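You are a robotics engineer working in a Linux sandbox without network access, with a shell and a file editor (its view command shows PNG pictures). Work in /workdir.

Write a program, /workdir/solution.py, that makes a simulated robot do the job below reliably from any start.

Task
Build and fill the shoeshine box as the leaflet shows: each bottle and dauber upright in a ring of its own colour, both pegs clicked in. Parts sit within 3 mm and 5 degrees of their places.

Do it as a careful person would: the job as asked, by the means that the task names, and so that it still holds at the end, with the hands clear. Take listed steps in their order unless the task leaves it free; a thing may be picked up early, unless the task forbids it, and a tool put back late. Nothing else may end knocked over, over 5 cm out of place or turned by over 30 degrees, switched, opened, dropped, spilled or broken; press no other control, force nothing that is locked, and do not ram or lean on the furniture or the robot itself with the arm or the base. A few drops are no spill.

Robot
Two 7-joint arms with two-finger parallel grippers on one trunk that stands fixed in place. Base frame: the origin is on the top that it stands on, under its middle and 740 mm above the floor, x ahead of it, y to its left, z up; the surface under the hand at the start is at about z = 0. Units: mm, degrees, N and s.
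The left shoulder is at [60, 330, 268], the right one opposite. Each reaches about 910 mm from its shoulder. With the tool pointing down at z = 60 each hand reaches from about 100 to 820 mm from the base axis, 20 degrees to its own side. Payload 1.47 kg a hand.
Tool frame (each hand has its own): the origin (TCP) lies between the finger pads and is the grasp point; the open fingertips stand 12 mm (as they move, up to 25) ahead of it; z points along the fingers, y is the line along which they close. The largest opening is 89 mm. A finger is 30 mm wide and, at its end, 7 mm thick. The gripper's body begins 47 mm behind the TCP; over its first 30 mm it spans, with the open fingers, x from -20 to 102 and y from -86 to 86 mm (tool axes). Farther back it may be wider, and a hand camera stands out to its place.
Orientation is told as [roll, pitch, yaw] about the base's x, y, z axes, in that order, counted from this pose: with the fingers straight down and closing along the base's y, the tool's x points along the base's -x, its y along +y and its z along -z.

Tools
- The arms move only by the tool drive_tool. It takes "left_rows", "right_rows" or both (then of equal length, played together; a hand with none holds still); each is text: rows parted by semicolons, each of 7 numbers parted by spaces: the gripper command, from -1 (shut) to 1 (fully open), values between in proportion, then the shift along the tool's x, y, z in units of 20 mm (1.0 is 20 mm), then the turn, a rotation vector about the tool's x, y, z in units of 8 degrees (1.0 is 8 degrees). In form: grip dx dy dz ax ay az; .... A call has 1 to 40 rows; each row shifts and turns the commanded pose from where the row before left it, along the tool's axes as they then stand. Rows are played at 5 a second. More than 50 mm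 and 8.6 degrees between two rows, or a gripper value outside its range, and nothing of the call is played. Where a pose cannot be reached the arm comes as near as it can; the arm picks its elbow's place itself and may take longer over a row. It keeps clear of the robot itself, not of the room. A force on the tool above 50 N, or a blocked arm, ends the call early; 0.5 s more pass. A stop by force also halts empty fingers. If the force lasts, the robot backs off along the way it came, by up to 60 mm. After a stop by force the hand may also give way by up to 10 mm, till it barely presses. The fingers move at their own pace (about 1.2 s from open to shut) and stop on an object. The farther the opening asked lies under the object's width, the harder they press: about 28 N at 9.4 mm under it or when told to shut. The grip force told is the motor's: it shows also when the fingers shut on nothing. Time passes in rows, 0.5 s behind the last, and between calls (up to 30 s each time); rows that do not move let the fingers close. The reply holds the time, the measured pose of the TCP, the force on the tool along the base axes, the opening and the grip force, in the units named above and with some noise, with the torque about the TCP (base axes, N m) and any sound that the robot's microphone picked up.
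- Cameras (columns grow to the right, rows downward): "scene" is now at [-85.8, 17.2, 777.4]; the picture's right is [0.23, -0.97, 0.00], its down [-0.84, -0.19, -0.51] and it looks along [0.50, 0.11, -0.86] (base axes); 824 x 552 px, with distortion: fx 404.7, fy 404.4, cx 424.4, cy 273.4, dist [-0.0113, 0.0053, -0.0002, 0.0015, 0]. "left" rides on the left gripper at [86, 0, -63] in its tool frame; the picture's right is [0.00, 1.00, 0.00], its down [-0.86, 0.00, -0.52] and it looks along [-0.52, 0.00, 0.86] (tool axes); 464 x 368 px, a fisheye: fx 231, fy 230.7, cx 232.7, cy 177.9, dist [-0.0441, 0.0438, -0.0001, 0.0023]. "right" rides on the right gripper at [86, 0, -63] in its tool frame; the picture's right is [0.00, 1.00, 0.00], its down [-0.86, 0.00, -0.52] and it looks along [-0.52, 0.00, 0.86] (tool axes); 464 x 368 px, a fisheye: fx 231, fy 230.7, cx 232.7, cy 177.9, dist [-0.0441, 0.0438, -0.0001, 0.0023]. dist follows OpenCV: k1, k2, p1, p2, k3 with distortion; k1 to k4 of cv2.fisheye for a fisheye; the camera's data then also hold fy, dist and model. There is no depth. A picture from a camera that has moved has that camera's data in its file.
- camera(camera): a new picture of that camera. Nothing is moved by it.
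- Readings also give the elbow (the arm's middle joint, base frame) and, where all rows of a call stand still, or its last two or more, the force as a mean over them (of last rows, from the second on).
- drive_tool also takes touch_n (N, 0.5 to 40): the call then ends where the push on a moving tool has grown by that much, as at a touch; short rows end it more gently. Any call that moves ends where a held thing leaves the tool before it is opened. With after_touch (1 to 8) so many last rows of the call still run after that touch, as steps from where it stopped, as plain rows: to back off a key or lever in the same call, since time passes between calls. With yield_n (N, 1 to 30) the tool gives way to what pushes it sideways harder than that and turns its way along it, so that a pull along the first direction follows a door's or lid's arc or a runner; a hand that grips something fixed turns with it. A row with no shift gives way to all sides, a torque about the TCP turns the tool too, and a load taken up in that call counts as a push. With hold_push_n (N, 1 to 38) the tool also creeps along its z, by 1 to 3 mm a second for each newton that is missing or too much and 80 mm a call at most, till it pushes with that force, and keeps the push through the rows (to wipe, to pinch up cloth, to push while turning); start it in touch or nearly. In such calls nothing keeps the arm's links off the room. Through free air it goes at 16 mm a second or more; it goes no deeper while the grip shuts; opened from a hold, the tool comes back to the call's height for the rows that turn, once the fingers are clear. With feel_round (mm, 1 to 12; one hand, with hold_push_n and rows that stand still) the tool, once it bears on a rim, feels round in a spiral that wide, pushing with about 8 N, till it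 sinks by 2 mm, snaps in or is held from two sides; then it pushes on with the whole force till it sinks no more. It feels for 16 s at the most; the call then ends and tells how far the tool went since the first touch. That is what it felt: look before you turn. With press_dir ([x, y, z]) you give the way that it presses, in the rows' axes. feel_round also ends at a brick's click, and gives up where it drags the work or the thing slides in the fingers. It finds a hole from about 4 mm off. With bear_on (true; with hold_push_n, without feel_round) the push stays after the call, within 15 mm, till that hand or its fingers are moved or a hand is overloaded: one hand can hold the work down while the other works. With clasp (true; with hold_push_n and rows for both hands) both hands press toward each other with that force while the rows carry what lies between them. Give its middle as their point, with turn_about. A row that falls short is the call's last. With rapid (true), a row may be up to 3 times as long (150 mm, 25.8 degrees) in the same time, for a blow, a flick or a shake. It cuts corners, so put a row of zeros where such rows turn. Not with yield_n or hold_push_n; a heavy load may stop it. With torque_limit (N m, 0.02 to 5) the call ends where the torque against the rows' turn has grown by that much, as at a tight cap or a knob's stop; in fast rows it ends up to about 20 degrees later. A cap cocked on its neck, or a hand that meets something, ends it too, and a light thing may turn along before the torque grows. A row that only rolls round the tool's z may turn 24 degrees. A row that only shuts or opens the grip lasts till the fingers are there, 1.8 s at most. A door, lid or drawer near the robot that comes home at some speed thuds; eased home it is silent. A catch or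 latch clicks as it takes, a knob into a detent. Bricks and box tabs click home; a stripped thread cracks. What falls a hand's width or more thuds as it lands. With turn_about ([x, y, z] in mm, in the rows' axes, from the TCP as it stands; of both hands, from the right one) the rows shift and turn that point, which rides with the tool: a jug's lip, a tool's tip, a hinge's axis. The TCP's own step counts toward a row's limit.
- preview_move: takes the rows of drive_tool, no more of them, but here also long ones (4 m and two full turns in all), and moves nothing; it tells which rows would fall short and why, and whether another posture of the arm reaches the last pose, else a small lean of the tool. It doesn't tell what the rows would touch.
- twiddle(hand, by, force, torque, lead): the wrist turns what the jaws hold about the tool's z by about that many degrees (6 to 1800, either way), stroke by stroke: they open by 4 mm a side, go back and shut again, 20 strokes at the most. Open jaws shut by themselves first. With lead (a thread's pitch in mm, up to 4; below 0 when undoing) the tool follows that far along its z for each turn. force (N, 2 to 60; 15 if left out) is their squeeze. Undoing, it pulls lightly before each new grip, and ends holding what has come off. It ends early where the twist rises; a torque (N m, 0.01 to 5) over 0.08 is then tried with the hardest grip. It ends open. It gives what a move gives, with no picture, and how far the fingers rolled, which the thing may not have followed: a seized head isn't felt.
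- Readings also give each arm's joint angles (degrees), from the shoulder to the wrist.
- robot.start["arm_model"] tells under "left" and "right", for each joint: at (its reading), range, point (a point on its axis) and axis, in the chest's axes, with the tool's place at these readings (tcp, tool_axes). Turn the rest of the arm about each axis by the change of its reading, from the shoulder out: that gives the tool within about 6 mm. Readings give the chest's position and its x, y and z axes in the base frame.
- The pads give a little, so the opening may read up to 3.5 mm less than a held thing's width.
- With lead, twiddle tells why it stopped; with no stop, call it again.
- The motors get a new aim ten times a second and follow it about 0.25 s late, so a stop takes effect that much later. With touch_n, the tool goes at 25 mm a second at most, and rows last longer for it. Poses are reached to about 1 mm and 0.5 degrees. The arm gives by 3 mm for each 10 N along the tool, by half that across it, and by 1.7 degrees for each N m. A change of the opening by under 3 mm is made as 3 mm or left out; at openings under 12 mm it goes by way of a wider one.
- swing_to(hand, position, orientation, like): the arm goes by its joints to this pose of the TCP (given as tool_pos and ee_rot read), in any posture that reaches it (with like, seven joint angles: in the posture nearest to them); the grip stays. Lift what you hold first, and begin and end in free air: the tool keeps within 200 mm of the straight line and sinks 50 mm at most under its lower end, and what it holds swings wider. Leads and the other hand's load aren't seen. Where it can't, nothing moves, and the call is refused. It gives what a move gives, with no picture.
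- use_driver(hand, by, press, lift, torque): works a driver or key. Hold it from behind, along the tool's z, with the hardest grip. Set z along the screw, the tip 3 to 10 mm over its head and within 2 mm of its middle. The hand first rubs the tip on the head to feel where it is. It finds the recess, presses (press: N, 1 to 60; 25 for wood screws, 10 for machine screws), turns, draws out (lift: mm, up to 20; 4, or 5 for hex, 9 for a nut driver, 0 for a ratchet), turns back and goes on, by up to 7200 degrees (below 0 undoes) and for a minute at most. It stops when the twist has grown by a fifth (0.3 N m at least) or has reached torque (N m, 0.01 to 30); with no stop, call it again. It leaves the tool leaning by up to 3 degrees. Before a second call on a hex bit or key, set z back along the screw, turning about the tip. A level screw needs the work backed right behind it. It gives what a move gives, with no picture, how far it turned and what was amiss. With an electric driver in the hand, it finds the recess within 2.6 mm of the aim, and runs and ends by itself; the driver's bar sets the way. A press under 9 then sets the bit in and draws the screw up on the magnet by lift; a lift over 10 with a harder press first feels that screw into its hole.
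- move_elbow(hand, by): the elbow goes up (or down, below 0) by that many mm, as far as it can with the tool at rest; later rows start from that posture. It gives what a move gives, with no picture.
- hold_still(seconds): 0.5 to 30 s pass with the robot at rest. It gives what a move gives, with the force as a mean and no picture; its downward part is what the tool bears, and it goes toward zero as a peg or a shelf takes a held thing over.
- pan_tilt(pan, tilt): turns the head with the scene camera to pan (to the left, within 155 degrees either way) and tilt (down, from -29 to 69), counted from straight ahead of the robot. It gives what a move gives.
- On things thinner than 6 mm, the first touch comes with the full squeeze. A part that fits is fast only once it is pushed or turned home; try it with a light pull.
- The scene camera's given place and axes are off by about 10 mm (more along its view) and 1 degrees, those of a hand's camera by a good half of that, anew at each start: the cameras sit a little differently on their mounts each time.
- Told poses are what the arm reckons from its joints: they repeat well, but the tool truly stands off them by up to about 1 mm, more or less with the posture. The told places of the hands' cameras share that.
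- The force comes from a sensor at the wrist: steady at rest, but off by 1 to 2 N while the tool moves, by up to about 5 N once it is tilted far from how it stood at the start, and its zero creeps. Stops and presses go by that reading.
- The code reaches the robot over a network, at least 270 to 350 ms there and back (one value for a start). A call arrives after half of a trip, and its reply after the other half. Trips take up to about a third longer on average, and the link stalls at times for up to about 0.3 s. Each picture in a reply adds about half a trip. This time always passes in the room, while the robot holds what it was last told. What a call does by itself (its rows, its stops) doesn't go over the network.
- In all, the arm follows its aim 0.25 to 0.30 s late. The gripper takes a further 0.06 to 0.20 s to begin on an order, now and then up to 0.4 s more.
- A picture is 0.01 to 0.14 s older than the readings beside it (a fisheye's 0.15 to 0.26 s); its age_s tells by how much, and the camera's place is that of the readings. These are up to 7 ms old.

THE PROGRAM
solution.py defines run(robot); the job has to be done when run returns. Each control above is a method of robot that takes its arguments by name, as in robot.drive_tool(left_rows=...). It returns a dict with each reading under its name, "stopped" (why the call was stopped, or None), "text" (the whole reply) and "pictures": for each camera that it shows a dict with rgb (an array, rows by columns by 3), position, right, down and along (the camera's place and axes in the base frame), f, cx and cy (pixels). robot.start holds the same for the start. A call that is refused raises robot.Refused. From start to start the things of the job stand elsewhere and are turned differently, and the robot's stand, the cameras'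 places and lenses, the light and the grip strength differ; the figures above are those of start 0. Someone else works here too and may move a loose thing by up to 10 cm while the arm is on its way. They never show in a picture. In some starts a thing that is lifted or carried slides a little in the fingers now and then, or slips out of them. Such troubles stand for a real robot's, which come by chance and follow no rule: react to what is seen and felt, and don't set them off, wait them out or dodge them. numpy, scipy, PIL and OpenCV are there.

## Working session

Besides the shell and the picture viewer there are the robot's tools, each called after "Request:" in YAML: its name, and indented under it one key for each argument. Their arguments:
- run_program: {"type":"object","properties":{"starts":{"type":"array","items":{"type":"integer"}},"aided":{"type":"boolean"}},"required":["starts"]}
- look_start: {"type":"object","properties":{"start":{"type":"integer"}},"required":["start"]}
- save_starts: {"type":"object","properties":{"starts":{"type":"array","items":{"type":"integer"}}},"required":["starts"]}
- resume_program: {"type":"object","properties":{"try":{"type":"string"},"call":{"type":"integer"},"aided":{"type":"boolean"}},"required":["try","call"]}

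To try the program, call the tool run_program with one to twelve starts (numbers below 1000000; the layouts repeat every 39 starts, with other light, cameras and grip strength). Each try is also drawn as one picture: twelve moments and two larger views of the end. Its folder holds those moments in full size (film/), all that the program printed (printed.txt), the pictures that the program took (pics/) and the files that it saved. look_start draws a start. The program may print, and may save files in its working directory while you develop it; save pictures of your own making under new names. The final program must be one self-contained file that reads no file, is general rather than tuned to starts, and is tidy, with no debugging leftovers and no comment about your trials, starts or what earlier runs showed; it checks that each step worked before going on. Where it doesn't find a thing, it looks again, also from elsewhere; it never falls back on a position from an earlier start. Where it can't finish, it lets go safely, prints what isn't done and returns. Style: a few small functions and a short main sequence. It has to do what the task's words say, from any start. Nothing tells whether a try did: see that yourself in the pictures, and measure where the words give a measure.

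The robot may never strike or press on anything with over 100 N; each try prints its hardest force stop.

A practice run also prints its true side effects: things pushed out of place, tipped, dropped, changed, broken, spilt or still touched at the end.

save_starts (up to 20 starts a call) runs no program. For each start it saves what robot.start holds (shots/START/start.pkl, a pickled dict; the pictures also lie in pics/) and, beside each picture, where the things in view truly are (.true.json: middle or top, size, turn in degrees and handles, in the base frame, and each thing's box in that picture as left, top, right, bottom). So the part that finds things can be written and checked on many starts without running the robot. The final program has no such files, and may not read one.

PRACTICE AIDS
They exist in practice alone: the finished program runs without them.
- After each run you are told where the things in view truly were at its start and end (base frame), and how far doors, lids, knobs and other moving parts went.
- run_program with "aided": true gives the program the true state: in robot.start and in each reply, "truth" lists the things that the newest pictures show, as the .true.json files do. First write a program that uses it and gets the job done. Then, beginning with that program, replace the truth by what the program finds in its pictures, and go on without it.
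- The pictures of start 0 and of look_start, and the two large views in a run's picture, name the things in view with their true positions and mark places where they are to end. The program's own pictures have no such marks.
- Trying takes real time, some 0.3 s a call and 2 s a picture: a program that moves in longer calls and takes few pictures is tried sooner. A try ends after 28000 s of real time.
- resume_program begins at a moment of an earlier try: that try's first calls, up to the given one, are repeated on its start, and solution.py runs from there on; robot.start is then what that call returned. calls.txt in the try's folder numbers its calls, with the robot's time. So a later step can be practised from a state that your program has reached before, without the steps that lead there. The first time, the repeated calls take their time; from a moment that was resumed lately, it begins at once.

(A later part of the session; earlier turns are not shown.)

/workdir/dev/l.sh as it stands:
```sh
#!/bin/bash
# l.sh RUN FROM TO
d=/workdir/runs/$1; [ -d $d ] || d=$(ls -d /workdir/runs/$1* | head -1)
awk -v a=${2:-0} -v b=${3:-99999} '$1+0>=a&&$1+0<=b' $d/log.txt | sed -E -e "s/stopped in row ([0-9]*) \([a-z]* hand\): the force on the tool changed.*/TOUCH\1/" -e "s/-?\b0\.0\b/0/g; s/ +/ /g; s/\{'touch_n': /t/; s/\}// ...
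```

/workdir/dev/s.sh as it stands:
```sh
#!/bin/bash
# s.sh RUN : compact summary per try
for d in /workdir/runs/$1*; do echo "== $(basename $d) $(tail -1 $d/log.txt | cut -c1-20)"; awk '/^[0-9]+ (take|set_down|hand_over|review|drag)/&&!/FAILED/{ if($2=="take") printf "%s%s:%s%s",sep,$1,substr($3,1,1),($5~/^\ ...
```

Request:
run_program:
  starts: [110,79,82,84,87,91,94,97,101,104]
  aided: true

```text
start 110: the program ran to its end; ended at 1261 s after 682 calls; force stops 0; side effects: none; picture: runs/034_start110/film.png
truly, at the start (base frame, mm): shoeshine frame middle [345.0, -209.0, 75.0], turned -91.0 degrees; side board middle [240.0, -540.0, 31.0], turned -90.0 degrees; side board middle [290.0, -540.0, 31.0], turned -90.0 degrees; cream bottle middle [241.0, -15.0, 44.0], turned 39.0 degrees; cream dauber middle [305.0, 9.0, 43.0], turned 56.0 degrees; cream bottle middle [156.0, -238.0, 44.0], turned -57.0 degrees; cream dauber middle [573.0, 36.0, 43.0], turned 78.0 degrees; cream bottle middle [80.0, 179.0, 44.0], turned 70.0 degrees; cream dauber middle [242.0, 193.0, 43.0], turned 89.0 degrees; cream bottle middle [164.0, 58.0, 44.0], turned 142.0 degrees; cream dauber middle [510.0, -123.0, 43.0], turned -43.0 degrees; hole plate middle [437.0, 85.0, 16.0], turned -89.0 degrees; top bar middle [378.0, -558.0, 19.0], turned -105.0 degrees; footrest middle [574.0, -565.0, 14.0], turned 161.0 degrees; lock peg middle [475.0, -421.0, 21.0], turned 40.0 degrees; lock peg middle [510.0, -686.0, 26.0], turned 156.0 degrees
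truly, at the end (base frame, mm): shoeshine frame middle [346.0, -210.0, 75.0], turned -91.0 degrees; side board middle [278.0, -209.0, 38.0], turned 89.0 degrees; side board middle [413.0, -212.0, 38.0], turned 89.0 degrees; cream bottle middle [374.0, -125.0, 57.0], turned 23.0 degrees; cream dauber middle [312.0, -122.0, 56.0], turned -6.0 degrees; cream bottle middle [373.0, -182.0, 57.0], turned -104.0 degrees; cream dauber middle [311.0, -179.0, 56.0], turned 16.0 degrees; cream bottle middle [371.0, -240.0, 57.0], turned -97.0 degrees; cream dauber middle [309.0, -238.0, 56.0], turned 133.0 degrees; cream bottle middle [369.0, -299.0, 57.0], turned 155.0 degrees; cream dauber middle [307.0, -297.0, 56.0], turned 15.0 degrees; hole plate middle [345.0, -210.0, 54.0], turned -91.0 degrees; top bar middle [345.0, -211.0, 146.0], turned 89.0 degrees; footrest middle [344.0, -211.0, 164.0], turned -91.0 degrees; lock peg middle [343.0, -344.0, 143.0], turned 54.0 degrees; lock peg middle [349.0, -77.0, 143.0], turned 153.0 degrees
dauber: out of reach
dauber: out of reach
dauber: out of reach
peg: it is not where it was
peg: it is not where it was
peg: it is not where it was
peg: it is not where it was
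the box is built and filled

start 79: the program ran to its end; ended at 894 s after 497 calls; force stops 0; side effects: none; picture: runs/034_start79/film.png
truly, at the start (base frame, mm): shoeshine frame middle [242.0, -91.0, 75.0], turned -4.0 degrees; side board middle [240.0, -340.0, 31.0], turned -90.0 degrees; side board middle [290.0, -340.0, 31.0], turned -90.0 degrees; cream bottle middle [291.0, 69.0, 44.0], turned 5.0 degrees; cream dauber middle [300.0, 203.0, 43.0], turned -70.0 degrees; cream bottle middle [227.0, 41.0, 44.0], turned 21.0 degrees; cream dauber middle [274.0, 343.0, 43.0], turned 80.0 degrees; cream bottle middle [442.0, 74.0, 44.0], turned -15.0 degrees; cream dauber middle [252.0, 257.0, 43.0], turned -79.0 degrees; cream bottle middle [196.0, 376.0, 44.0], turned 68.0 degrees; cream dauber middle [271.0, 397.0, 43.0], turned 108.0 degrees; hole plate middle [435.0, 280.0, 16.0], turned -90.0 degrees; top bar middle [352.0, -375.0, 19.0], turned -95.0 degrees; footrest middle [526.0, -331.0, 14.0], turned 159.0 degrees; lock peg middle [68.0, -215.0, 21.0], turned -164.0 degrees; lock peg middle [447.0, -188.0, 21.0], turned -97.0 degrees
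truly, at the end (base frame, mm): shoeshine frame middle [245.0, -91.0, 75.0], turned -4.0 degrees; side board middle [250.0, -23.0, 38.0], turned -4.0 degrees; side board middle [240.0, -158.0, 38.0], turned -4.0 degrees; cream bottle middle [331.0, -125.0, 57.0], turned -135.0 degrees; cream dauber middle [335.0, -63.0, 56.0], turned 136.0 degrees; cream bottle middle [272.0, -120.0, 57.0], turned 18.0 degrees; cream dauber middle [276.0, -57.0, 56.0], turned 17.0 degrees; cream bottle middle [215.0, -116.0, 57.0], turned -79.0 degrees; cream dauber middle [219.0, -54.0, 56.0], turned -127.0 degrees; cream bottle middle [158.0, -113.0, 57.0], turned 20.0 degrees; cream dauber middle [160.0, -52.0, 56.0], turned 92.0 degrees; hole plate middle [246.0, -91.0, 54.0], turned 176.0 degrees; top bar middle [245.0, -90.0, 146.0], turned -4.0 degrees; footrest middle [245.0, -89.0, 164.0], turned 176.0 degrees; lock peg middle [111.0, -82.0, 143.0], turned 177.0 degrees; lock peg middle [379.0, -99.0, 143.0], turned -60.0 degrees
rest: stopped in row 5 (right hand): the held thing left the tool; the commanded pose is now the measured one
the box is built and filled

start 82: the program ran to its end; ended at 698 s after 408 calls; force stops 0; side effects: none; picture: runs/034_start82/film.png
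truly, at the start (base frame, mm): shoeshine frame middle [326.0, 70.0, 75.0], turned -96.0 degrees; side board middle [240.0, -240.0, 31.0], turned -90.0 degrees; side board middle [290.0, -240.0, 31.0], turned -90.0 degrees; cream bottle middle [145.0, 84.0, 44.0], turned -85.0 degrees; cream dauber middle [276.0, 291.0, 43.0], turned -91.0 degrees; cream bottle middle [502.0, 185.0, 44.0], turned -122.0 degrees; cream dauber middle [185.0, 208.0, 43.0], turned 162.0 degrees; cream bottle middle [133.0, 493.0, 44.0], turned 179.0 degrees; cream dauber middle [467.0, 28.0, 43.0], turned -158.0 degrees; cream bottle middle [236.0, 519.0, 44.0], turned 51.0 degrees; cream dauber middle [176.0, 322.0, 43.0], turned 13.0 degrees; hole plate middle [449.0, 419.0, 16.0], turned -89.0 degrees; top bar middle [337.0, -258.0, 19.0], turned -88.0 degrees; footrest middle [583.0, -251.0, 14.0], turned 154.0 degrees; lock peg middle [404.0, -248.0, 21.0], turned -90.0 degrees; lock peg middle [466.0, -439.0, 21.0], turned -155.0 degrees
truly, at the end (base frame, mm): shoeshine frame middle [326.0, 70.0, 75.0], turned -96.0 degrees; side board middle [259.0, 76.0, 38.0], turned 84.0 degrees; side board middle [393.0, 63.0, 38.0], turned -96.0 degrees; cream bottle middle [362.0, 153.0, 57.0], turned -106.0 degrees; cream dauber middle [300.0, 161.0, 56.0], turned -172.0 degrees; cream bottle middle [357.0, 96.0, 57.0], turned -113.0 degrees; cream dauber middle [293.0, 103.0, 56.0], turned 80.0 degrees; cream bottle middle [351.0, 37.0, 57.0], turned 68.0 degrees; cream dauber middle [288.0, 43.0, 56.0], turned -119.0 degrees; cream bottle middle [344.0, -21.0, 57.0], turned 91.0 degrees; cream dauber middle [282.0, -13.0, 56.0], turned 81.0 degrees; hole plate middle [326.0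, 69.0, 54.0], turned -96.0 degrees; top bar middle [326.0, 70.0, 146.0], turned -96.0 degrees; footrest middle [325.0, 70.0, 164.0], turned -96.0 degrees; lock peg middle [312.0, -64.0, 143.0], turned -64.0 degrees; lock peg middle [340.0, 203.0, 143.0], turned -88.0 degrees
the box is built and filled

start 84: the program ran to its end; ended at 752 s after 441 calls; force stops 0; side effects: none; picture: runs/034_start84/film.png
truly, at the start (base frame, mm): shoeshine frame middle [231.0, -157.0, 75.0], turned 177.0 degrees; side board middle [240.0, -440.0, 31.0], turned -90.0 degrees; side board middle [290.0, -440.0, 31.0], turned -90.0 degrees; cream bottle middle [102.0, 120.0, 44.0], turned 19.0 degrees; cream dauber middle [111.0, 54.0, 43.0], turned -57.0 degrees; cream bottle middle [472.0, 0.0, 44.0], turned -21.0 degrees; cream dauber middle [423.0, -63.0, 43.0], turned -63.0 degrees; cream bottle middle [340.0, 158.0, 44.0], turned -6.0 degrees; cream dauber middle [212.0, 398.0, 43.0], turned -36.0 degrees; cream bottle middle [252.0, 62.0, 44.0], turned 116.0 degrees; cream dauber middle [265.0, 123.0, 43.0], turned -28.0 degrees; hole plate middle [383.0, 286.0, 16.0], turned 12.0 degrees; top bar middle [362.0, -461.0, 19.0], turned -98.0 degrees; footrest middle [604.0, -425.0, 14.0], turned 168.0 degrees; lock peg middle [587.0, -555.0, 21.0], turned 28.0 degrees; lock peg middle [118.0, -474.0, 21.0], turned -111.0 degrees
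truly, at the end (base frame, mm): shoeshine frame middle [233.0, -159.0, 75.0], turned 177.0 degrees; side board middle [229.0, -227.0, 38.0], turned -3.0 degrees; side board middle [236.0, -91.0, 38.0], turned -3.0 degrees; cream bottle middle [320.0, -191.0, 57.0], turned -74.0 degrees; cream dauber middle [323.0, -128.0, 56.0], turned -150.0 degrees; cream bottle middle [262.0, -188.0, 57.0], turned -53.0 degrees; cream dauber middle [265.0, -126.0, 56.0], turned -21.0 degrees; cream bottle middle [204.0, -184.0, 57.0], turned -24.0 degrees; cream dauber middle [207.0, -121.0, 56.0], turned 81.0 degrees; cream bottle middle [145.0, -181.0, 57.0], turned 53.0 degrees; cream dauber middle [148.0, -120.0, 56.0], turned -76.0 degrees; hole plate middle [234.0, -159.0, 54.0], turned 177.0 degrees; top bar middle [232.0, -159.0, 146.0], turned -3.0 degrees; footrest middle [232.0, -157.0, 164.0], turned 177.0 degrees; lock peg middle [367.0, -166.0, 143.0], turned 84.0 degrees; lock peg middle [99.0, -151.0, 143.0], turned 36.0 degrees
the box is built and filled

start 87: the program ran to its end; ended at 1264 s after 677 calls; force stops 0; side effects: none; picture: runs/034_start87/film.png
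truly, at the start (base frame, mm): shoeshine frame middle [420.0, -85.0, 75.0], turned 70.0 degrees; side board middle [240.0, -390.0, 31.0], turned -90.0 degrees; side board middle [290.0, -390.0, 31.0], turned -90.0 degrees; cream bottle middle [268.0, 378.0, 44.0], turned 101.0 degrees; cream dauber middle [184.0, 149.0, 43.0], turned -38.0 degrees; cream bottle middle [240.0, 469.0, 44.0], turned -59.0 degrees; cream dauber middle [347.0, 226.0, 43.0], turned -123.0 degrees; cream bottle middle [411.0, 135.0, 44.0], turned -177.0 degrees; cream dauber middle [134.0, 169.0, 43.0], turned -122.0 degrees; cream bottle middle [200.0, 48.0, 44.0], turned 50.0 degrees; cream dauber middle [291.0, 258.0, 43.0], turned 68.0 degrees; hole plate middle [582.0, 235.0, 16.0], turned -1.0 degrees; top bar middle [540.0, -606.0, 19.0], turned -14.0 degrees; footrest middle [499.0, -421.0, 14.0], turned -8.0 degrees; lock peg middle [580.0, -343.0, 21.0], turned -165.0 degrees; lock peg middle [466.0, -313.0, 21.0], turned 165.0 degrees
truly, at the end (base frame, mm): shoeshine frame middle [419.0, -85.0, 75.0], turned 70.0 degrees; side board middle [483.0, -108.0, 38.0], turned -110.0 degrees; side board middle [356.0, -62.0, 38.0], turned 70.0 degrees; cream bottle middle [475.0, -11.0, 57.0], turned -22.0 degrees; cream dauber middle [416.0, 10.0, 56.0], turned 26.0 degrees; cream bottle middle [454.0, -65.0, 57.0], turned -123.0 degrees; cream dauber middle [397.0, -45.0, 56.0], turned -157.0 degrees; cream bottle middle [435.0, -121.0, 57.0], turned 145.0 degrees; cream dauber middle [376.0, -99.0, 56.0], turned -103.0 degrees; cream bottle middle [415.0, -176.0, 57.0], turned 45.0 degrees; cream dauber middle [358.0, -156.0, 56.0], turned -128.0 degrees; hole plate middle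 [419.0, -84.0, 54.0], turned -110.0 degrees; top bar middle [420.0, -85.0, 146.0], turned 70.0 degrees; footrest middle [419.0, -85.0, 164.0], turned -109.0 degrees; lock peg middle [374.0, -211.0, 143.0], turned -140.0 degrees; lock peg middle [464.0, 41.0, 143.0], turned -154.0 degrees
dauber: it is not where it was
dauber: stopped (left hand): the held thing left the tool; the commanded pose is now the measured one
dauber: stopped (left hand): the held thing left the tool; the commanded pose is now the measured one
dauber: out of reach
dauber: out of reach
dauber: out of reach
the box is built and filled

start 91: the program ran to its end; ended at 849 s after 482 calls; force stops 0; side effects: none; picture: runs/034_start91/film.png
truly, at the start (base frame, mm): shoeshine frame middle [258.0, -15.0, 75.0], turned 67.0 degrees; side board middle [240.0, -340.0, 31.0], turned -90.0 degrees; side board middle [290.0, -340.0, 31.0], turned -90.0 degrees; cream bottle middle [433.0, 58.0, 44.0], turned 111.0 degrees; cream dauber middle [81.0, 468.0, 43.0], turned -9.0 degrees; cream bottle middle [280.0, 224.0, 44.0], turned -84.0 degrees; cream dauber middle [200.0, 256.0, 43.0], turned 130.0 degrees; cream bottle middle [450.0, 382.0, 44.0], turned 49.0 degrees; cream dauber middle [233.0, 478.0, 43.0], turned 78.0 degrees; cream bottle middle [63.0, 219.0, 44.0], turned 68.0 degrees; cream dauber middle [321.0, 409.0, 43.0], turned -21.0 degrees; hole plate middle [461.0, 278.0, 16.0], turned -178.0 degrees; top bar middle [352.0, -404.0, 19.0], turned 88.0 degrees; footrest middle [465.0, -252.0, 14.0], turned -84.0 degrees; lock peg middle [121.0, -228.0, 21.0], turned 154.0 degrees; lock peg middle [551.0, -311.0, 21.0], turned -74.0 degrees
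truly, at the end (base frame, mm): shoeshine frame middle [258.0, -15.0, 75.0], turned 66.0 degrees; side board middle [320.0, -42.0, 38.0], turned -114.0 degrees; side board middle [196.0, 12.0, 38.0], turned 66.0 degrees; cream bottle middle [317.0, 54.0, 57.0], turned 26.0 degrees; cream dauber middle [260.0, 79.0, 56.0], turned 177.0 degrees; cream bottle middle [294.0, 0.0, 57.0], turned -84.0 degrees; cream dauber middle [236.0, 25.0, 56.0], turned 1.0 degrees; cream bottle middle [270.0, -52.0, 57.0], turned -21.0 degrees; cream dauber middle [212.0, -28.0, 56.0], turned -36.0 degrees; cream bottle middle [247.0, -106.0, 57.0], turned -153.0 degrees; cream dauber middle [188.0, -80.0, 56.0], turned 30.0 degrees; hole plate middle [257.0, -15.0, 54.0], turned -114.0 degrees; top bar middle [258.0, -14.0, 146.0], turned -114.0 degrees; footrest middle [256.0, -14.0, 164.0], turned -114.0 degrees; lock peg middle [312.0, 108.0, 143.0], turned 159.0 degrees; lock peg middle [204.0, -137.0, 143.0], turned -24.0 degrees
rest: the fingers missed it
the box is built and filled

start 94: the program ran to its end; ended at 886 s after 511 calls; force stops 0; side effects: none; picture: runs/034_start94/film.png
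truly, at the start (base frame, mm): shoeshine frame middle [229.0, 73.0, 75.0], turned -95.0 degrees; side board middle [240.0, -290.0, 31.0], turned -90.0 degrees; side board middle [290.0, -290.0, 31.0], turned -90.0 degrees; cream bottle middle [245.0, 561.0, 44.0], turned 162.0 degrees; cream dauber middle [108.0, 409.0, 43.0], turned 65.0 degrees; cream bottle middle [365.0, 86.0, 44.0], turned -87.0 degrees; cream dauber middle [231.0, 315.0, 43.0], turned -173.0 degrees; cream bottle middle [247.0, 431.0, 44.0], turned 71.0 degrees; cream dauber middle [497.0, 20.0, 43.0], turned 137.0 degrees; cream bottle middle [169.0, 290.0, 44.0], turned -9.0 degrees; cream dauber middle [458.0, 142.0, 43.0], turned 118.0 degrees; hole plate middle [430.0, 339.0, 16.0], turned -77.0 degrees; top bar middle [367.0, -322.0, 19.0], turned -97.0 degrees; footrest middle [465.0, -152.0, 14.0], turned 88.0 degrees; lock peg middle [593.0, -250.0, 21.0], turned -114.0 degrees; lock peg middle [512.0, -302.0, 21.0], turned -144.0 degrees
truly, at the end (base frame, mm): shoeshine frame middle [230.0, 75.0, 75.0], turned -95.0 degrees; side board middle [297.0, 69.0, 38.0], turned 85.0 degrees; side board middle [162.0, 80.0, 38.0], turned -95.0 degrees; cream bottle middle [263.0, 159.0, 57.0], turned 21.0 degrees; cream dauber middle [204.0, 165.0, 56.0], turned -163.0 degrees; cream bottle middle [259.0, 101.0, 57.0], turned -153.0 degrees; cream dauber middle [197.0, 108.0, 56.0], turned -58.0 degrees; cream bottle middle [254.0, 44.0, 57.0], turned -6.0 degrees; cream dauber middle [191.0, 49.0, 56.0], turned 177.0 degrees; cream bottle middle [248.0, -13.0, 57.0], turned 76.0 degrees; cream dauber middle [187.0, -7.0, 56.0], turned 158.0 degrees; hole plate middle [230.0, 75.0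, 54.0], turned -95.0 degrees; top bar middle [230.0, 75.0, 146.0], turned 85.0 degrees; footrest middle [229.0, 76.0, 164.0], turned -95.0 degrees; lock peg middle [241.0, 208.0, 143.0], turned -73.0 degrees; lock peg middle [218.0, -59.0, 143.0], turned -91.0 degrees
bar: the fingers missed it
the box is built and filled

start 97: the program ran to its end; ended at 826 s after 470 calls; force stops 0; side effects: none; picture: runs/034_start97/film.png
truly, at the start (base frame, mm): shoeshine frame middle [353.0, -261.0, 75.0], turned -13.0 degrees; side board middle [240.0, -540.0, 31.0], turned -90.0 degrees; side board middle [290.0, -540.0, 31.0], turned -90.0 degrees; cream bottle middle [200.0, 294.0, 44.0], turned 32.0 degrees; cream dauber middle [234.0, -59.0, 43.0], turned -159.0 degrees; cream bottle middle [206.0, 214.0, 44.0], turned -151.0 degrees; cream dauber middle [61.0, -63.0, 43.0], turned -163.0 degrees; cream bottle middle [166.0, 106.0, 44.0], turned -174.0 degrees; cream dauber middle [106.0, -135.0, 43.0], turned 48.0 degrees; cream bottle middle [321.0, 174.0, 44.0], turned 68.0 degrees; cream dauber middle [436.0, 254.0, 43.0], turned -62.0 degrees; hole plate middle [410.0, 28.0, 16.0], turned -26.0 degrees; top bar middle [354.0, -601.0, 19.0], turned -91.0 degrees; footrest middle [449.0, -528.0, 14.0], turned -86.0 degrees; lock peg middle [572.0, -633.0, 21.0], turned -127.0 degrees; lock peg middle [624.0, -519.0, 21.0], turned -27.0 degrees
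truly, at the end (base frame, mm): shoeshine frame middle [353.0, -260.0, 75.0], turned -13.0 degrees; side board middle [338.0, -326.0, 38.0], turned -14.0 degrees; side board middle [369.0, -194.0, 38.0], turned -13.0 degrees; cream bottle middle [275.0, -214.0, 57.0], turned 109.0 degrees; cream dauber middle [259.0, -273.0, 56.0], turned 128.0 degrees; cream bottle middle [331.0, -227.0, 57.0], turned -164.0 degrees; cream dauber middle [315.0, -287.0, 56.0], turned -77.0 degrees; cream bottle middle [387.0, -240.0, 57.0], turned 127.0 degrees; cream dauber middle [372.0, -300.0, 56.0], turned -70.0 degrees; cream bottle middle [445.0, -254.0, 57.0], turned 160.0 degrees; cream dauber middle [429.0, -314.0, 56.0], turned -151.0 degrees; hole plate middle [352.0, -260.0, 54.0], turned -14.0 degrees; top bar middle [353.0, -260.0, 146.0], turned -13.0 degrees; footrest middle [353.0, -261.0, 164.0], turned -13.0 degrees; lock peg middle [484.0, -291.0, 143.0], turned -97.0 degrees; lock peg middle [223.0, -229.0, 143.0], turned 20.0 degrees
dauber: it is not where it was
the box is built and filled

start 101: the program ran to its end; ended at 2228 s after 1111 calls; force stops 1, the hardest at 50 N; side effects: none; picture: runs/034_start101/film.png
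truly, at the start (base frame, mm): shoeshine frame middle [218.0, 64.0, 75.0], turned -79.0 degrees; side board middle [240.0, -240.0, 31.0], turned -90.0 degrees; side board middle [290.0, -240.0, 31.0], turned -90.0 degrees; cream bottle middle [401.0, 188.0, 44.0], turned 92.0 degrees; cream dauber middle [322.0, 378.0, 43.0], turned -147.0 degrees; cream bottle middle [234.0, 494.0, 44.0], turned -53.0 degrees; cream dauber middle [84.0, 473.0, 43.0], turned -155.0 degrees; cream bottle middle [66.0, 214.0, 44.0], turned -114.0 degrees; cream dauber middle [202.0, 257.0, 43.0], turned -93.0 degrees; cream bottle middle [383.0, 19.0, 44.0], turned 36.0 degrees; cream dauber middle [324.0, 482.0, 43.0], turned -66.0 degrees; hole plate middle [441.0, 396.0, 16.0], turned -84.0 degrees; top bar middle [366.0, -212.0, 19.0], turned -91.0 degrees; footrest middle [592.0, -194.0, 14.0], turned -18.0 degrees; lock peg middle [411.0, -460.0, 21.0], turned 132.0 degrees; lock peg middle [622.0, -343.0, 21.0], turned -123.0 degrees
truly, at the end (base frame, mm): shoeshine frame middle [218.0, 64.0, 75.0], turned -79.0 degrees; side board middle [285.0, 77.0, 38.0], turned -79.0 degrees; side board middle [151.0, 51.0, 38.0], turned -79.0 degrees; cream bottle middle [226.0, 152.0, 57.0], turned 41.0 degrees; cream dauber middle [205.0, 99.0, 25.0], turned 33.0 degrees; cream bottle middle [238.0, 97.0, 57.0], turned 167.0 degrees; cream dauber middle [177.0, 85.0, 56.0], turned 66.0 degrees; cream bottle middle [249.0, 41.0, 57.0], turned 2.0 degrees; cream dauber middle [440.0, 89.0, 43.0], turned 17.0 degrees; cream bottle middle [260.0, -16.0, 57.0], turned 92.0 degrees; cream dauber middle [200.0, -29.0, 56.0], turned 170.0 degrees; hole plate middle [479.0, 114.0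, 16.0], turned -97.0 degrees; top bar middle [366.0, -212.0, 19.0], turned -91.0 degrees; footrest middle [592.0, -194.0, 14.0], turned -18.0 degrees; lock peg middle [411.0, -460.0, 21.0], turned 132.0 degrees; lock peg middle [622.0, -343.0, 21.0], turned -123.0 degrees
plate: the fingers missed it
dauber: it does not go in
dauber: the box is not seen
dauber: the box is not seen
dauber: the box is not seen
dauber: the box is not seen
dauber: it is not found
dauber: the box is not seen
not done: rest, bar, red dauber, peg, peg

start 104: the program ran to its end; ended at 1758 s after 962 calls; force stops 0; side effects: none; picture: runs/034_start104/film.png
truly, at the start (base frame, mm): shoeshine frame middle [368.0, 56.0, 75.0], turned -28.0 degrees; side board middle [240.0, -290.0, 31.0], turned -90.0 degrees; side board middle [290.0, -290.0, 31.0], turned -90.0 degrees; cream bottle middle [233.0, 398.0, 44.0], turned -115.0 degrees; cream dauber middle [315.0, 340.0, 43.0], turned 12.0 degrees; cream bottle middle [108.0, -59.0, 44.0], turned 33.0 degrees; cream dauber middle [431.0, 244.0, 43.0], turned 9.0 degrees; cream bottle middle [305.0, 265.0, 44.0], turned -171.0 degrees; cream dauber middle [198.0, 240.0, 43.0], turned 68.0 degrees; cream bottle middle [247.0, 492.0, 44.0], turned -147.0 degrees; cream dauber middle [368.0, 234.0, 43.0], turned 113.0 degrees; hole plate middle [487.0, 506.0, 16.0], turned 5.0 degrees; top bar middle [363.0, -323.0, 19.0], turned -90.0 degrees; footrest middle [612.0, -345.0, 14.0], turned 70.0 degrees; lock peg middle [453.0, -258.0, 21.0], turned 73.0 degrees; lock peg middle [40.0, -122.0, 21.0], turned -108.0 degrees
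truly, at the end (base frame, mm): shoeshine frame middle [366.0, 48.0, 75.0], turned -31.0 degrees; side board middle [401.0, 106.0, 38.0], turned -31.0 degrees; side board middle [290.0, -290.0, 31.0], turned -90.0 degrees; cream bottle middle [427.0, -18.0, 57.0], turned -54.0 degrees; cream dauber middle [459.0, 33.0, 56.0], turned -65.0 degrees; cream bottle middle [377.0, 10.0, 57.0], turned 77.0 degrees; cream dauber middle [410.0, 63.0, 56.0], turned 68.0 degrees; cream bottle middle [329.0, 40.0, 57.0], turned -172.0 degrees; cream dauber middle [360.0, 94.0, 56.0], turned 96.0 degrees; cream bottle middle [279.0, 69.0, 57.0], turned 122.0 degrees; hole plate middle [367.0, 49.0, 54.0], turned 149.0 degrees; top bar middle [366.0, 49.0, 146.0], turned 149.0 degrees; footrest middle [366.0, 50.0, 164.0], turned 149.0 degrees; lock peg middle [251.0, 118.0, 143.0], turned 131.0 degrees; lock peg middle [480.0, -21.0, 143.0], turned -124.0 degrees
board: the fingers missed it
board: it does not go in
board: something is in the way
board: something is in the way
board: something is in the way
board: something is in the way
board: something is in the way
board: something is in the way
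board: something is in the way
board: something is in the way
board: something is in the way
board: something is in the way
board: something is in the way
board: something is in the way
board: something is in the way
board: something is in the way
board: something is in the way
board: something is in the way
board: something is in the way
board: something is in the way
board: something is in the way
board: something is in the way
board: something is in the way
board: something is in the way
board: something is in the way
board: something is in the way
board: something is in the way
board: something is in the way
board: something is in the way
board: something is in the way
board: something is in the way
board: something is in the way
board: something is in the way
plate: it does not go in
the box is built and filled
```

```bash
cd /workdir && dev/s.sh 034_start101 | head -30 | cut -c1-200; W=190 dev/l.sh 034_start101 95 175 | head -40
```

```text
== 034_start101 END 1111 real 2842 {
36:rboa 70:rboa
   81 swing_to REFUSED it found no way there; nothing moved
 109:lpla
   118 take FAILED the fingers missed it
 119:REVIEW
   151 search12 plate q1.86 [452.6 481.3 16.9]  err[-0.4 0.3 0.9] 0.4 17s
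   170 search3 plate q1.76 [452.3 481.7 17.3]  err[-0.7 0.7 1.3] 0.3 5s
 170:lpla 193:lbro-b 214:lbla-b 238:rblu-b 264:lred-b 286:lbla-d 306:lbro-d 329:lblu-d 350:lred-d!!!
   421 put FAILED it does not go in
 422:SET_DOWN 431:REVIEW
   463 search12 red dauber q0.67 [440.6 91.6 43.1]  err[0.6 0.6 0.1] tilt1/0 11s
   482 search3 red dauber q0.92 [440.4 91.9 44.8]  err[0.4 0.9 1.8] tilt0/0 3s
   482 search12 red dauber q0.43 [437.4 106.3 42.9]  err[-2.6 15.3 -0.1] tilt26/0 12s
   501 search3 red dauber q0.86 [440.4 92.1 44.3]  err[0.4 1.1 1.3] tilt1/0 3s
   501 search12 red dauber q0.38 [204.7 101.1 38.0]  err[-0.3 2.1 13.0] tilt77/90 12s
   501 search12 red dauber q0.51 [194.7 98.5 73.1]  err[17.7 13.5 17.1] tilt16/0 9s
 501:lred-d
   517 put FAILED the box is not seen
 518:SET_DOWN 527:REVIEW
   559 search12 red dauber q0.55 [442.3 89.8 43.4]  err[1.3 -0.2 0.4] tilt2/0 10s
   578 search3 red dauber q0.97 [441.3 90.7 44.9]  err[0.3 0.7 1.9] tilt1/0 3s
   578 search12 red dauber q0.56 [437.9 106.3 43.4]  err[-3.1 16.3 0.4] tilt25/0 10s
   597 search3 red dauber q0.98 [441.7 90.8 44.9]  err[0.7 0.8 1.9] tilt1/0 3s
   597 search12 red dauber q0.49 [437.1 112.3 44.0]  err[-3.9 22.3 1.0] tilt10/0 11s
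   616 search3 red dauber q0.94 [441.3 90.9 44.5]  err[0.3 0.9 1.5] tilt1/0 3s
 616:lred-d
   632 put FAILED the box is not seen
 633:SET_DOWN 642:REVIEW
   674 search12 red dauber q0.53 [442.4 88.8 43.4]  err[0.4 -0.2 0.4] tilt2/0 10s
95 press board 
 96 fingers 0 -> 0 
 103 r t10 [282.9 76.0 88.0] F [-0.2 -0.6 1.0] M [0.01, 0, 0] w 0 TOUCH11
 103 lower 21.7
109 take left plate [433.8 396.8 32.0] twist-4 lean-0 w16
 115 fit1 plate [-1.8 -1.8 0 0 0 -0.1] q0.99 err[-2.0 -0.2 0] 0.3
116 NEWPLACE hole plate [453.0, 487.0, 16.0] [0, 32.0] -85.0 tools [432.7 397.2 124.3] [290.5 -709.3 360.2]
 116 l t5 [432.9 395.2 32.8] F [-0.6 -0.2 0.4] M [0.03, -0.08, 0] w 31.2 TOUCH19
 116 lower -0.3
 117 fingers 0 -> 0 
 118 fingers 31.6 -> 32.0 
118 take FAILED the fingers missed it
119 review
 124 fingers 89 -> 88.5 
 138 fingers 89 -> 88.9 
151 search12 plate q1.86 [452.6 481.3 16.9] err[-0.4 0.3 0.9] 0.4 17s
170 search3 plate q1.76 [452.3 481.7 17.3] err[-0.7 0.7 1.3] 0.3 5s
170 take left plate [445.3 481.1 33.3] twist-16 lean-0 w16
```

```bash
cd /workdir && dev/s.sh 034_start104 | grep -v 'in the way' | grep -v '^ [0-9]*:SET_DOWN$' | head -40 | cut -c1-200; W=170 dev/l.sh 034_start104 30 175 | head -70
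```

```text
== 034_start104 END 962 real 2412 {'
37:rboa 72:lboa
   81 take FAILED the fingers missed it
 82:REVIEW
   115 search12 board q0.67 [408.8 97.7 6.8]  err[70.8 100.7 -31.2] 0.2 13s
   115 search12 board q1.41 [353.4 -13.3 36.7]  err[15.4 -10.3 -1.3] 0.3 13s
   115 search12 board q0.92 [408.8 97.7 6.9]  err[70.8 100.7 -31.1] 0.2 12s
   115 search12 board q1.40 [353.2 -13.5 36.7]  err[15.2 -10.5 -1.3] 0.3 13s
 115:rboa!!!
   158 put FAILED it does not go in
 438:SET_DOWN 448:REVIEW
   481 search12 board q1.80 [159.4 9.8 25.1]  err[0.4 -1.2 0.1] 0.2 14s
   504 search3 board q2.31 [159.5 9.8 25.4]  err[0.5 -1.2 0.4] 0.2 5s
 504:lboa 537:lpla!!!
   572 put FAILED it does not go in
 573:SET_DOWN 582:REVIEW
   615 search12 plate q1.73 [198.5 -119.5 16.2]  err[-0.5 -0.5 0.2] 0.1 19s
   636 search3 plate q1.97 [198.0 -118.9 16.2]  err[-1.0 0.1 0.2] 0.1 5s
 642:lpla 667:lblu-b 687:lred-b 707:lbro-b 728:lbla-b! 761:lred-d 784:lblu-d 803:lbro-d 822:lbla-d 847:rbar 870:rpeg 902:rpeg 934:rres
37 take right board [239.1 -289.3 58.6] twist-103 lean-30 w8
 43 fit1 board [-0.5 1.4 -0.3 0 0 0.4] q0.85 err[-1.4 0.1 -0.3] 0.2
 44 r t5 [239.9 -288.3 58.3] F [0.3 -0.1 -0.3] M [-0.01, 0.04, -0.03] w 23.9 
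 44 lower 0.6
 45 fingers 0 -> 8.0 
45 put right board
 51 fit1 board [0 0.3 0.1 0 0 0.1] q0.97 err[-1.4 -1.1 -0.2] 0.3
 51 fit1 frame [-0.1 0.3 0.4 0 0 0] q0.78 err[-0.9 -0.1 0.4] 0.2
 53 fit1 board [0 0 0.1 0 -0.1 0] q0.99 err[-1.1 -0.8 -0.5] 0.3
 53 fit2 frame [-0.3 0 0.5 0 0 0] q0.81 err[-0.6 -0.2 0.8] 0.2
 54 r t5 [335.8 -2.2 128.0] F [-0.2 0 -0.6] M [0.02, 0.07, -0.02] w 8.0 
 55 r {'hold_push_n': 4 [331.3 -8.4 106.7] F [1.8 3.3 0.3] M [0.17, -0.07, -0.01] w 8.0 
 57 r t4 [335.0 -2.4 87.3] F [0 -0.5 -0.7] M [-0.01, 0.02, -0.02] w 8.0 TOUCH8
 57 lower 23.5
 58 r {'hold_push_n': 4 [336.0 -2.3 65.8] F [0 -0.6 -0.9] M [0.03, 0.03, 0.01] w 8.0 
 59 fit1 board [0 0.1 0.1 0 -0.1 -0.1] q0.93 err[-2.0 -1.3 -1.1] 0.4
 59 fit1 frame [-0.8 1.7 -0.5 0 0 -0.2] q0.73 err[-2.2 -1.0 0.3] 0.2
59 insert True [-0.9 -0.3 0.6 0 -0.1 0.3]
 60 fingers 16 -> 16.0 
61 press board 
 62 fingers 0 -> 0 
 67 r t10 [335.5 -4.0 87.1] F [0.2 0.1 0.8] M [0, 0, -0.01] w 0 TOUCH11
 67 lower 20.3
72 take left board [472.4 783.9 54.0] twist-46 lean-0 w8
 78 fit1 board [-0.1 5.8 0 0 0 -1.5] q0.48 err[134.2 792.7 -7.0] 27.9
 79 l t5 [471.4 790.1 54.5] F [0.2 0.1 0.2] M [-0.01, 0.04, -0.01] w 23.9 
 79 lower 0.4
 80 fingers 0 -> 0 
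 81 fingers 24 -> 23.9 
81 take FAILED the fingers missed it
82 review
 88 fingers 89 -> 88.9 
 102 fingers 89 -> 88.9 
115 search12 board q0.67 [408.8 97.7 6.8] err[70.8 100.7 -31.2] 0.2 13s
115 search12 board q1.41 [353.4 -13.3 36.7] err[15.4 -10.3 -1.3] 0.3 13s
115 search12 board q0.92 [408.8 97.7 6.9] err[70.8 100.7 -31.1] 0.2 12s
115 search12 board q1.40 [353.2 -13.5 36.7] err[15.2 -10.5 -1.3] 0.3 13s
115 take right board [353.7 -12.6 59.6] twist105 lean-0 w8
 121 fit1 board [0.1 0.2 0 0 0 0] q1.00 err[15.3 -10.3 -1.3] 0.4
 122 r t5 [355.0 -12.4 58.3] F [0.1 -0.1 0] M [0.02, 0.02, -0.01] w 23.6 
 122 lower -0.8
 123 fingers 0 -> 8.0 
123 put right board
 128 fit1 board [0 0.1 0 0 0.1 0] q0.85 err[-20.2 2.8 -1.2] 0
 128 fit1 frame [0.3 1.5 0.2 0 0 0] q0.78 err[-0.9 -0.6 0.4] 0.3
 130 fit1 board [0 0.1 0 0 0 0] q0.78 err[-20.6 2.6 -1.4] 0.3
 130 fit2 frame [-0.1 0 0.3 0 0 0] q0.79 err[-0.8 -0.7 0.8] 0.3
 131 r t5 [400.1 117.8 124.2] F [0.6 3.6 1.9] M [0, -0.33, 0.45] w 8.4 
 132 r {'hold_push_n': 4 [403.5 124.6 110.3] F [0.5 0.4 0.3] M [0, -0.09, 0.08] w 8.0 
 134 r t4 [401.1 120.1 81.3] F [2.0 2.5 0.7] M [-0.02, -0.13, 0.41] w 8.0 TOUCH13
 134 lower 21.9
 135 r {'hold_push_n': 4 [402.3 119.6 80.3] F [1.0 1.9 4.4] M [-0.08, -0.08, 0.4] w 8.4 
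 136 r {'hold_push_n': 5 [402.3 119.9 79.9] F [1.1 1.6 4.6] M [0.04, 0.04, 0.38] w 8.0 
 137 r {'hold_push_n': 8 [402.6 119.9 78.9] F [1.7 0.7 7.5] M [0.1, 0.23, 0.4] w 8.4 
137 insert None [0.9 1.9 17.5 0.1 0.3 0.2]
 144 fit1 board [0 -4.7 0 -0.4 0 1.9] q0.20 err[-18.8 6.9 -6.5] tilt1/13
 144 fit1 board [0 0 0 0 0 -0.1] q0.40 err[-18.5 2.3 -6.3] tilt8/13
 144 fit1 board [0 -1.6 0 -0.1 0 -0.2] q0.29 err[-20.3 4.1 -6.4] tilt8/13
 144 fit1 board [0 -0.3 0.1 0 -0.1 0.4] q0.60 err[-17.5 2.3 -6.1] tilt16/13
 144 fit1 frame [-1.4 3.1 -1.1 0 0 -0.6] q0.54 err[1.6 3.4 -0.3] 2.0
 146 fit1 board [0 0 0.1 0 -0.1 -0.1] q0.59 err[-18.7 3.2 -1.7] 0.1
 146 fit2 frame [0.5 4.6 1.0 0 0 -2.4] q0.81 err[-1.1 -0.5 0.7] -0.4
 147 r t5 [393.7 92.3 124.3] F [0 0.2 -0.6] M [0.02, -0.01, 0.03] w 8.0 TOUCH20
147 insert False [-1.0 -20.6 65.3 -2.7 -0.6 11.1]
 154 fit1 board [0 0 0.1 0 -0.2 -0.1] q0.77 err[16.5 -3.6 -2.4] -0.2
 154 fit1 frame [-0.7 2.2 0 0 0 -1.0] q0.59 err[-1.5 -0.8 0.7] -0.4
 156 fit1 board [0 0 0 0 -0.1 0] q0.76 err[16.1 -4.4 -1.8] -0.6
 156 fit2 frame [-0.6 -0.4 -0.4 0 0 -0.1] q0.65 err[-0.8 -0.8 0.2] -0.5
 157 r t5 [380.9 79.0 144.4] F [0 -0.1 1.0] M [0.09, 0.25, 0] w 8.0 TOUCH15
157 insert False [1.1 32.6 85.5 -0.1 -0.7 17.8]
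```

```bash
cd /workdir && W=170 dev/l.sh 034_start101 170 425 | grep -v -E 'fingers|lower' | awk '$1<200 || $1>275' | cut -c1-150 | head -80
```

```text
170 search3 plate q1.76 [452.3 481.7 17.3] err[-0.7 0.7 1.3] 0.3 5s
170 take left plate [445.3 481.1 33.3] twist-16 lean-0 w16
 176 fit1 plate [-1.0 -1.0 -1.4 0 0 0.1] q0.99 err[-1.7 -0.3 -0.1] 0.4
 177 l t5 [443.4 480.4 32.6] F [-0.3 -0.1 0.4] M [0.01, -0.05, 0.02] w 31.6 
178 put left plate
 184 fit1 plate [-0.6 1.3 0.3 0.1 -0.1 -0.1] q0.93 err[-0.3 -0.9 -0.3] tilt12/12
 184 fit1 frame [-0.8 2.3 -0.1 0 0 -0.3] q0.62 err[-0.8 -1.1 0.3] -0.2
 186 fit1 plate [0 0 0 0 0 0] q0.96 err[-0.7 -0.8 0.1] tilt12/12
 186 fit2 frame [0.2 -0.1 -0.3 0 0 0.2] q0.60 err[-0.7 -0.8 0] 0
 187 l t5 [208.9 63.0 102.7] F [-0.7 -0.1 -1.3] M [0.01, -0.12, 0] w 15.6 
 188 l {'hold_push_n': 4 [211.6 63.8 87.0] F [-6.0 -2.1 1.0] M [-0.03, -0.03, 0] w 15.6 
 190 l t4 [209.4 62.9 73.6] F [0.5 0.2 -1.7] M [0.04, -0.09, 0.02] w 15.6 TOUCH6
 191 fit1 plate [0.1 0 -0.1 0.2 0.9 -0.4] q0.89 err[-0.9 -0.2 -0.3] 0.1
 191 fit1 frame [-0.6 -2.0 -0.3 0 0 0.6] q0.44 err[-1.6 -1.1 -0.3] 0.2
191 insert True [0 -0.2 3.5 0.7 0.3 -0.1]
193 take left brown bottle [234.0 493.8 88.8] twist2 lean-0 w30
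 199 fit1 brown bottle [-0.4 -1.8 -0.4 0 0 0] q0.68 err[-0.3 -2.0 -0.9] tilt0/0
 279 fit1 red bottle [0.1 0.7 -1.1 0.3 0.1 -0.1] q0.71 err[-1.2 -0.8 0.1] tilt0/0
 279 fit1 plate [-0.1 -2.3 -0.4 0 0 0] q0.98 err[-0.1 0 0.6] 0
 281 fit1 red bottle [0.2 0 -0.1 -0.2 -0.1 0] q0.58 err[-0.7 -1.5 0.6] tilt0/0
 281 fit2 plate [0.2 0.1 0.5 0 0 0.1] q0.98 err[0 -0.1 1.1] 0
 282 l t5 [263.4 44.0 138.3] F [-0.4 -0.1 -0.9] M [0.04, -0.1, -0.02] w 29.6 
 283 l t4 [262.2 43.6 100.0] F [-0.4 0.1 0.5] M [0.03, -0.1, -0.03] w 29.6 TOUCH14
 284 fit1 red bottle [0.1 0.1 0 0 -0.1 0] q0.64 err[-0.3 -1.2 0.5] tilt0/0
 284 fit1 plate [0 0 0.2 0 0 -0.1] q0.91 err[0 -0.1 1.2] 0
284 insert True [0.5 0.1 0.3 -0.1 -0.2 -0.1]
286 take left black dauber [321.9 378.4 85.0] twist4 lean-0 w17
 291 fit1 black dauber [-1.1 -1.6 0.1 0 0 0] q0.74 err[-1.1 -1.2 0.1] tilt0/0
 292 l t5 [320.4 376.2 84.8] F [-0.3 0.2 -0.3] M [-0.04, -0.05, 0] w 32.8 
293 put left black dauber
 299 fit1 black dauber [0 1.0 -0.5 0.4 0.1 0] q0.68 err[-1.6 1.4 0.1] tilt1/1
 299 fit1 plate [-1.9 -1.0 -0.2 0 0 0] q0.98 err[-1.4 1.5 1.0] 0
 301 fit1 black dauber [0.3 0.4 -0.7 0.4 0.2 0] q0.67 err[-1.2 1.3 0.4] tilt0/1
 301 fit2 plate [-0.6 0 -0.4 0 0 0] q0.97 err[-1.5 2.1 0.6] 0
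 302 l t5 [166.1 143.6 134.7] F [-0.3 0 -0.6] M [0.02, -0.05, 0] w 17.9 
 303 l t4 [165.9 143.1 97.9] F [-0.2 0 0.5] M [0.01, -0.04, 0.01] w 17.9 TOUCH14
 304 fit1 black dauber [0 0 0 0.2 0.1 0] q0.37 err[-1.1 0.9 0.9] tilt0/1
 304 fit1 black dauber [-0.1 -0.2 -2.1 0.4 -0.8 0] q0.32 err[-0.3 -1.7 3.2] tilt7/1
 304 fit1 black dauber [0.4 -0.2 3.0 0.2 1.1 0] q0.21 err[-1.5 4.1 -2.0] tilt7/1
 304 fit1 black dauber [-0.1 -0.8 -3.7 0.5 -0.8 0] q0.30 err[0.9 -4.3 5.4] tilt15/1
 304 fit1 black dauber [0.4 0.1 3.8 -0.1 0.5 0] q0.22 err[-2.9 8.3 -2.0] tilt16/1
 304 fit1 black dauber [0.2 0.2 6.2 -0.3 0.2 0] q0.13 err[1.0 -12.0 -2.2] tilt24/1
 304 fit1 black dauber [0.7 0.2 6.4 -0.1 0.8 0] q0.14 err[-3.8 12.8 -3.3] tilt23/1
 304 fit1 black dauber [-0.2 -0.1 -7.3 0.1 -0.3 0] q0.37 err[-1.2 1.3 0.3] tilt1/1
 304 fit1 black dauber [-0.3 -0.1 -8.4 0.3 -1.1 0] q0.35 err[-0.6 -0.6 1.5] tilt7/1
 304 fit1 black dauber [0 0 -4.7 -0.1 0 0] q0.22 err[-1.9 3.8 -2.2] tilt8/1
 304 fit1 black dauber [0.1 0.5 2.8 -0.3 0.4 0] q0.12 err[-0.4 -7.1 -8.6] tilt16/1
 304 fit1 black dauber [-0.2 0.4 -6.9 -0.6 0.2 0] q0.23 err[-2.9 6.0 0.5] tilt16/1
 304 fit1 black dauber [0 -0.1 1.4 0 0.1 0] q0.15 err[1.0 -9.8 -6.0] tilt24/1
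 304 fit1 black dauber [0.6 0 2.2 0 -0.6 0] q0.00 err[-3.4 11.8 -7.1] tilt25/1
 304 fit1 plate [-0.2 0.1 -0.4 0 0 0] q0.96 err[-1.5 2.3 0.3] 0
304 insert True [0.9 0.3 1.2 0.1 0.2 0.3]
306 take left brown dauber [80.5 478.8 85.2] twist-142 lean-15 w17
 313 fit1 brown dauber [-1.1 1.0 0 0 0 0] q0.66 err[-1.0 0.5 0] tilt0/0
 314 l t5 [79.1 479.6 85.1] F [-0.5 -0.3 0.2] M [0.05, -0.06, 0.02] w 32.8 
315 put left brown dauber
 322 fit1 brown dauber [0.3 0.5 -1.4 0.2 0.3 0] q0.78 err[1.4 0.6 0.7] tilt1/1
 322 fit1 plate [1.6 1.3 -0.5 0 0 0] q0.97 err[0.1 1.0 -0.2] 0
 324 fit1 brown dauber [0.1 0.2 -0.1 0.3 0.1 0] q0.70 err[0.7 1.3 0.8] tilt0/1
 324 fit2 plate [-0.3 1.2 -0.1 0 0 0] q0.96 err[1.2 1.5 -0.2] 0
 325 l t5 [185.6 83.3 134.0] F [-0.3 0 -0.6] M [0.01, -0.04, -0.02] w 17.9 
 326 l t4 [185.1 82.0 98.0] F [-0.2 0.4 0.3] M [0, -0.08, -0.02] w 17.9 TOUCH14
 327 fit1 brown dauber [-0.1 0.4 0.2 0.3 0.5 0] q0.71 err[1.8 1.0 1.1] tilt0/0
 327 fit1 plate [0.2 0.7 0 0 0 0] q0.83 err[2.0 1.4 -0.3] 0
327 insert True [0.6 -0.1 1.8 0 -0.3 -0.1]
329 take left blue dauber [318.0 477.4 85.2] twist0 lean-15 w17
 335 fit1 blue dauber [-0.7 -0.8 0 0 0 0] q0.61 err[-0.4 -1.7 0] tilt0/0
 336 l t5 [316.7 476.5 85.6] F [-0.1 -0.1 -0.2] M [0.02, 0, 0] w 32.8 
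337 put left blue dauber
 343 fit1 blue dauber [0.2 0.6 -1.2 0.3 -0.1 0] q0.62 err[-0.6 1.0 1.2] tilt0/1
 343 fit1 plate [-0.5 -2.4 0 0 0 0] q0.97 err[-0.5 1.5 -0.2] 0
 345 fit1 blue dauber [-0.1 0.5 0.2 0.4 0 0] q0.35 err[0 1.8 0.7] tilt0/0
 345 fit1 blue dauber [-0.1 -0.3 -0.2 0.6 -3.4 0] q0.39 err[0.8 -0.3 1.5] tilt5/0
 345 fit1 blue dauber [0.4 0.7 -0.5 -0.7 3.0 0] q0.32 err[-0.6 3.6 1.2] tilt5/0
 345 fit1 blue dauber [0.3 1.3 3.1 -1.0 1.4 0.1] q0.33 err[-2.1 -7.0 0.2] tilt17/0
 345 fit1 blue dauber [-0.6 -1.2 -3.8 0.8 -1.4 -0.1] q0.27 err[2.5 9.2 5.1] tilt17/0
 345 fit1 blue dauber [0 1.0 3.8 0.1 -0.7 0] q0.35 err[-1.5 -10.0 0.9] tilt23/0
 345 fit1 blue dauber [0 0.2 -0.1 0 0.2 0] q0.05 err[1.0 12.6 2.1] tilt24/0
 345 fit1 blue dauber [0.3 -0.3 3.3 0.3 2.2 0] q0.32 err[0.6 0.4 -10.2] tilt2/0
 345 fit1 blue dauber [-0.4 -0.4 -5.5 0.2 -3.1 0] q0.41 err[0.7 0.7 -1.3] tilt5/0
```

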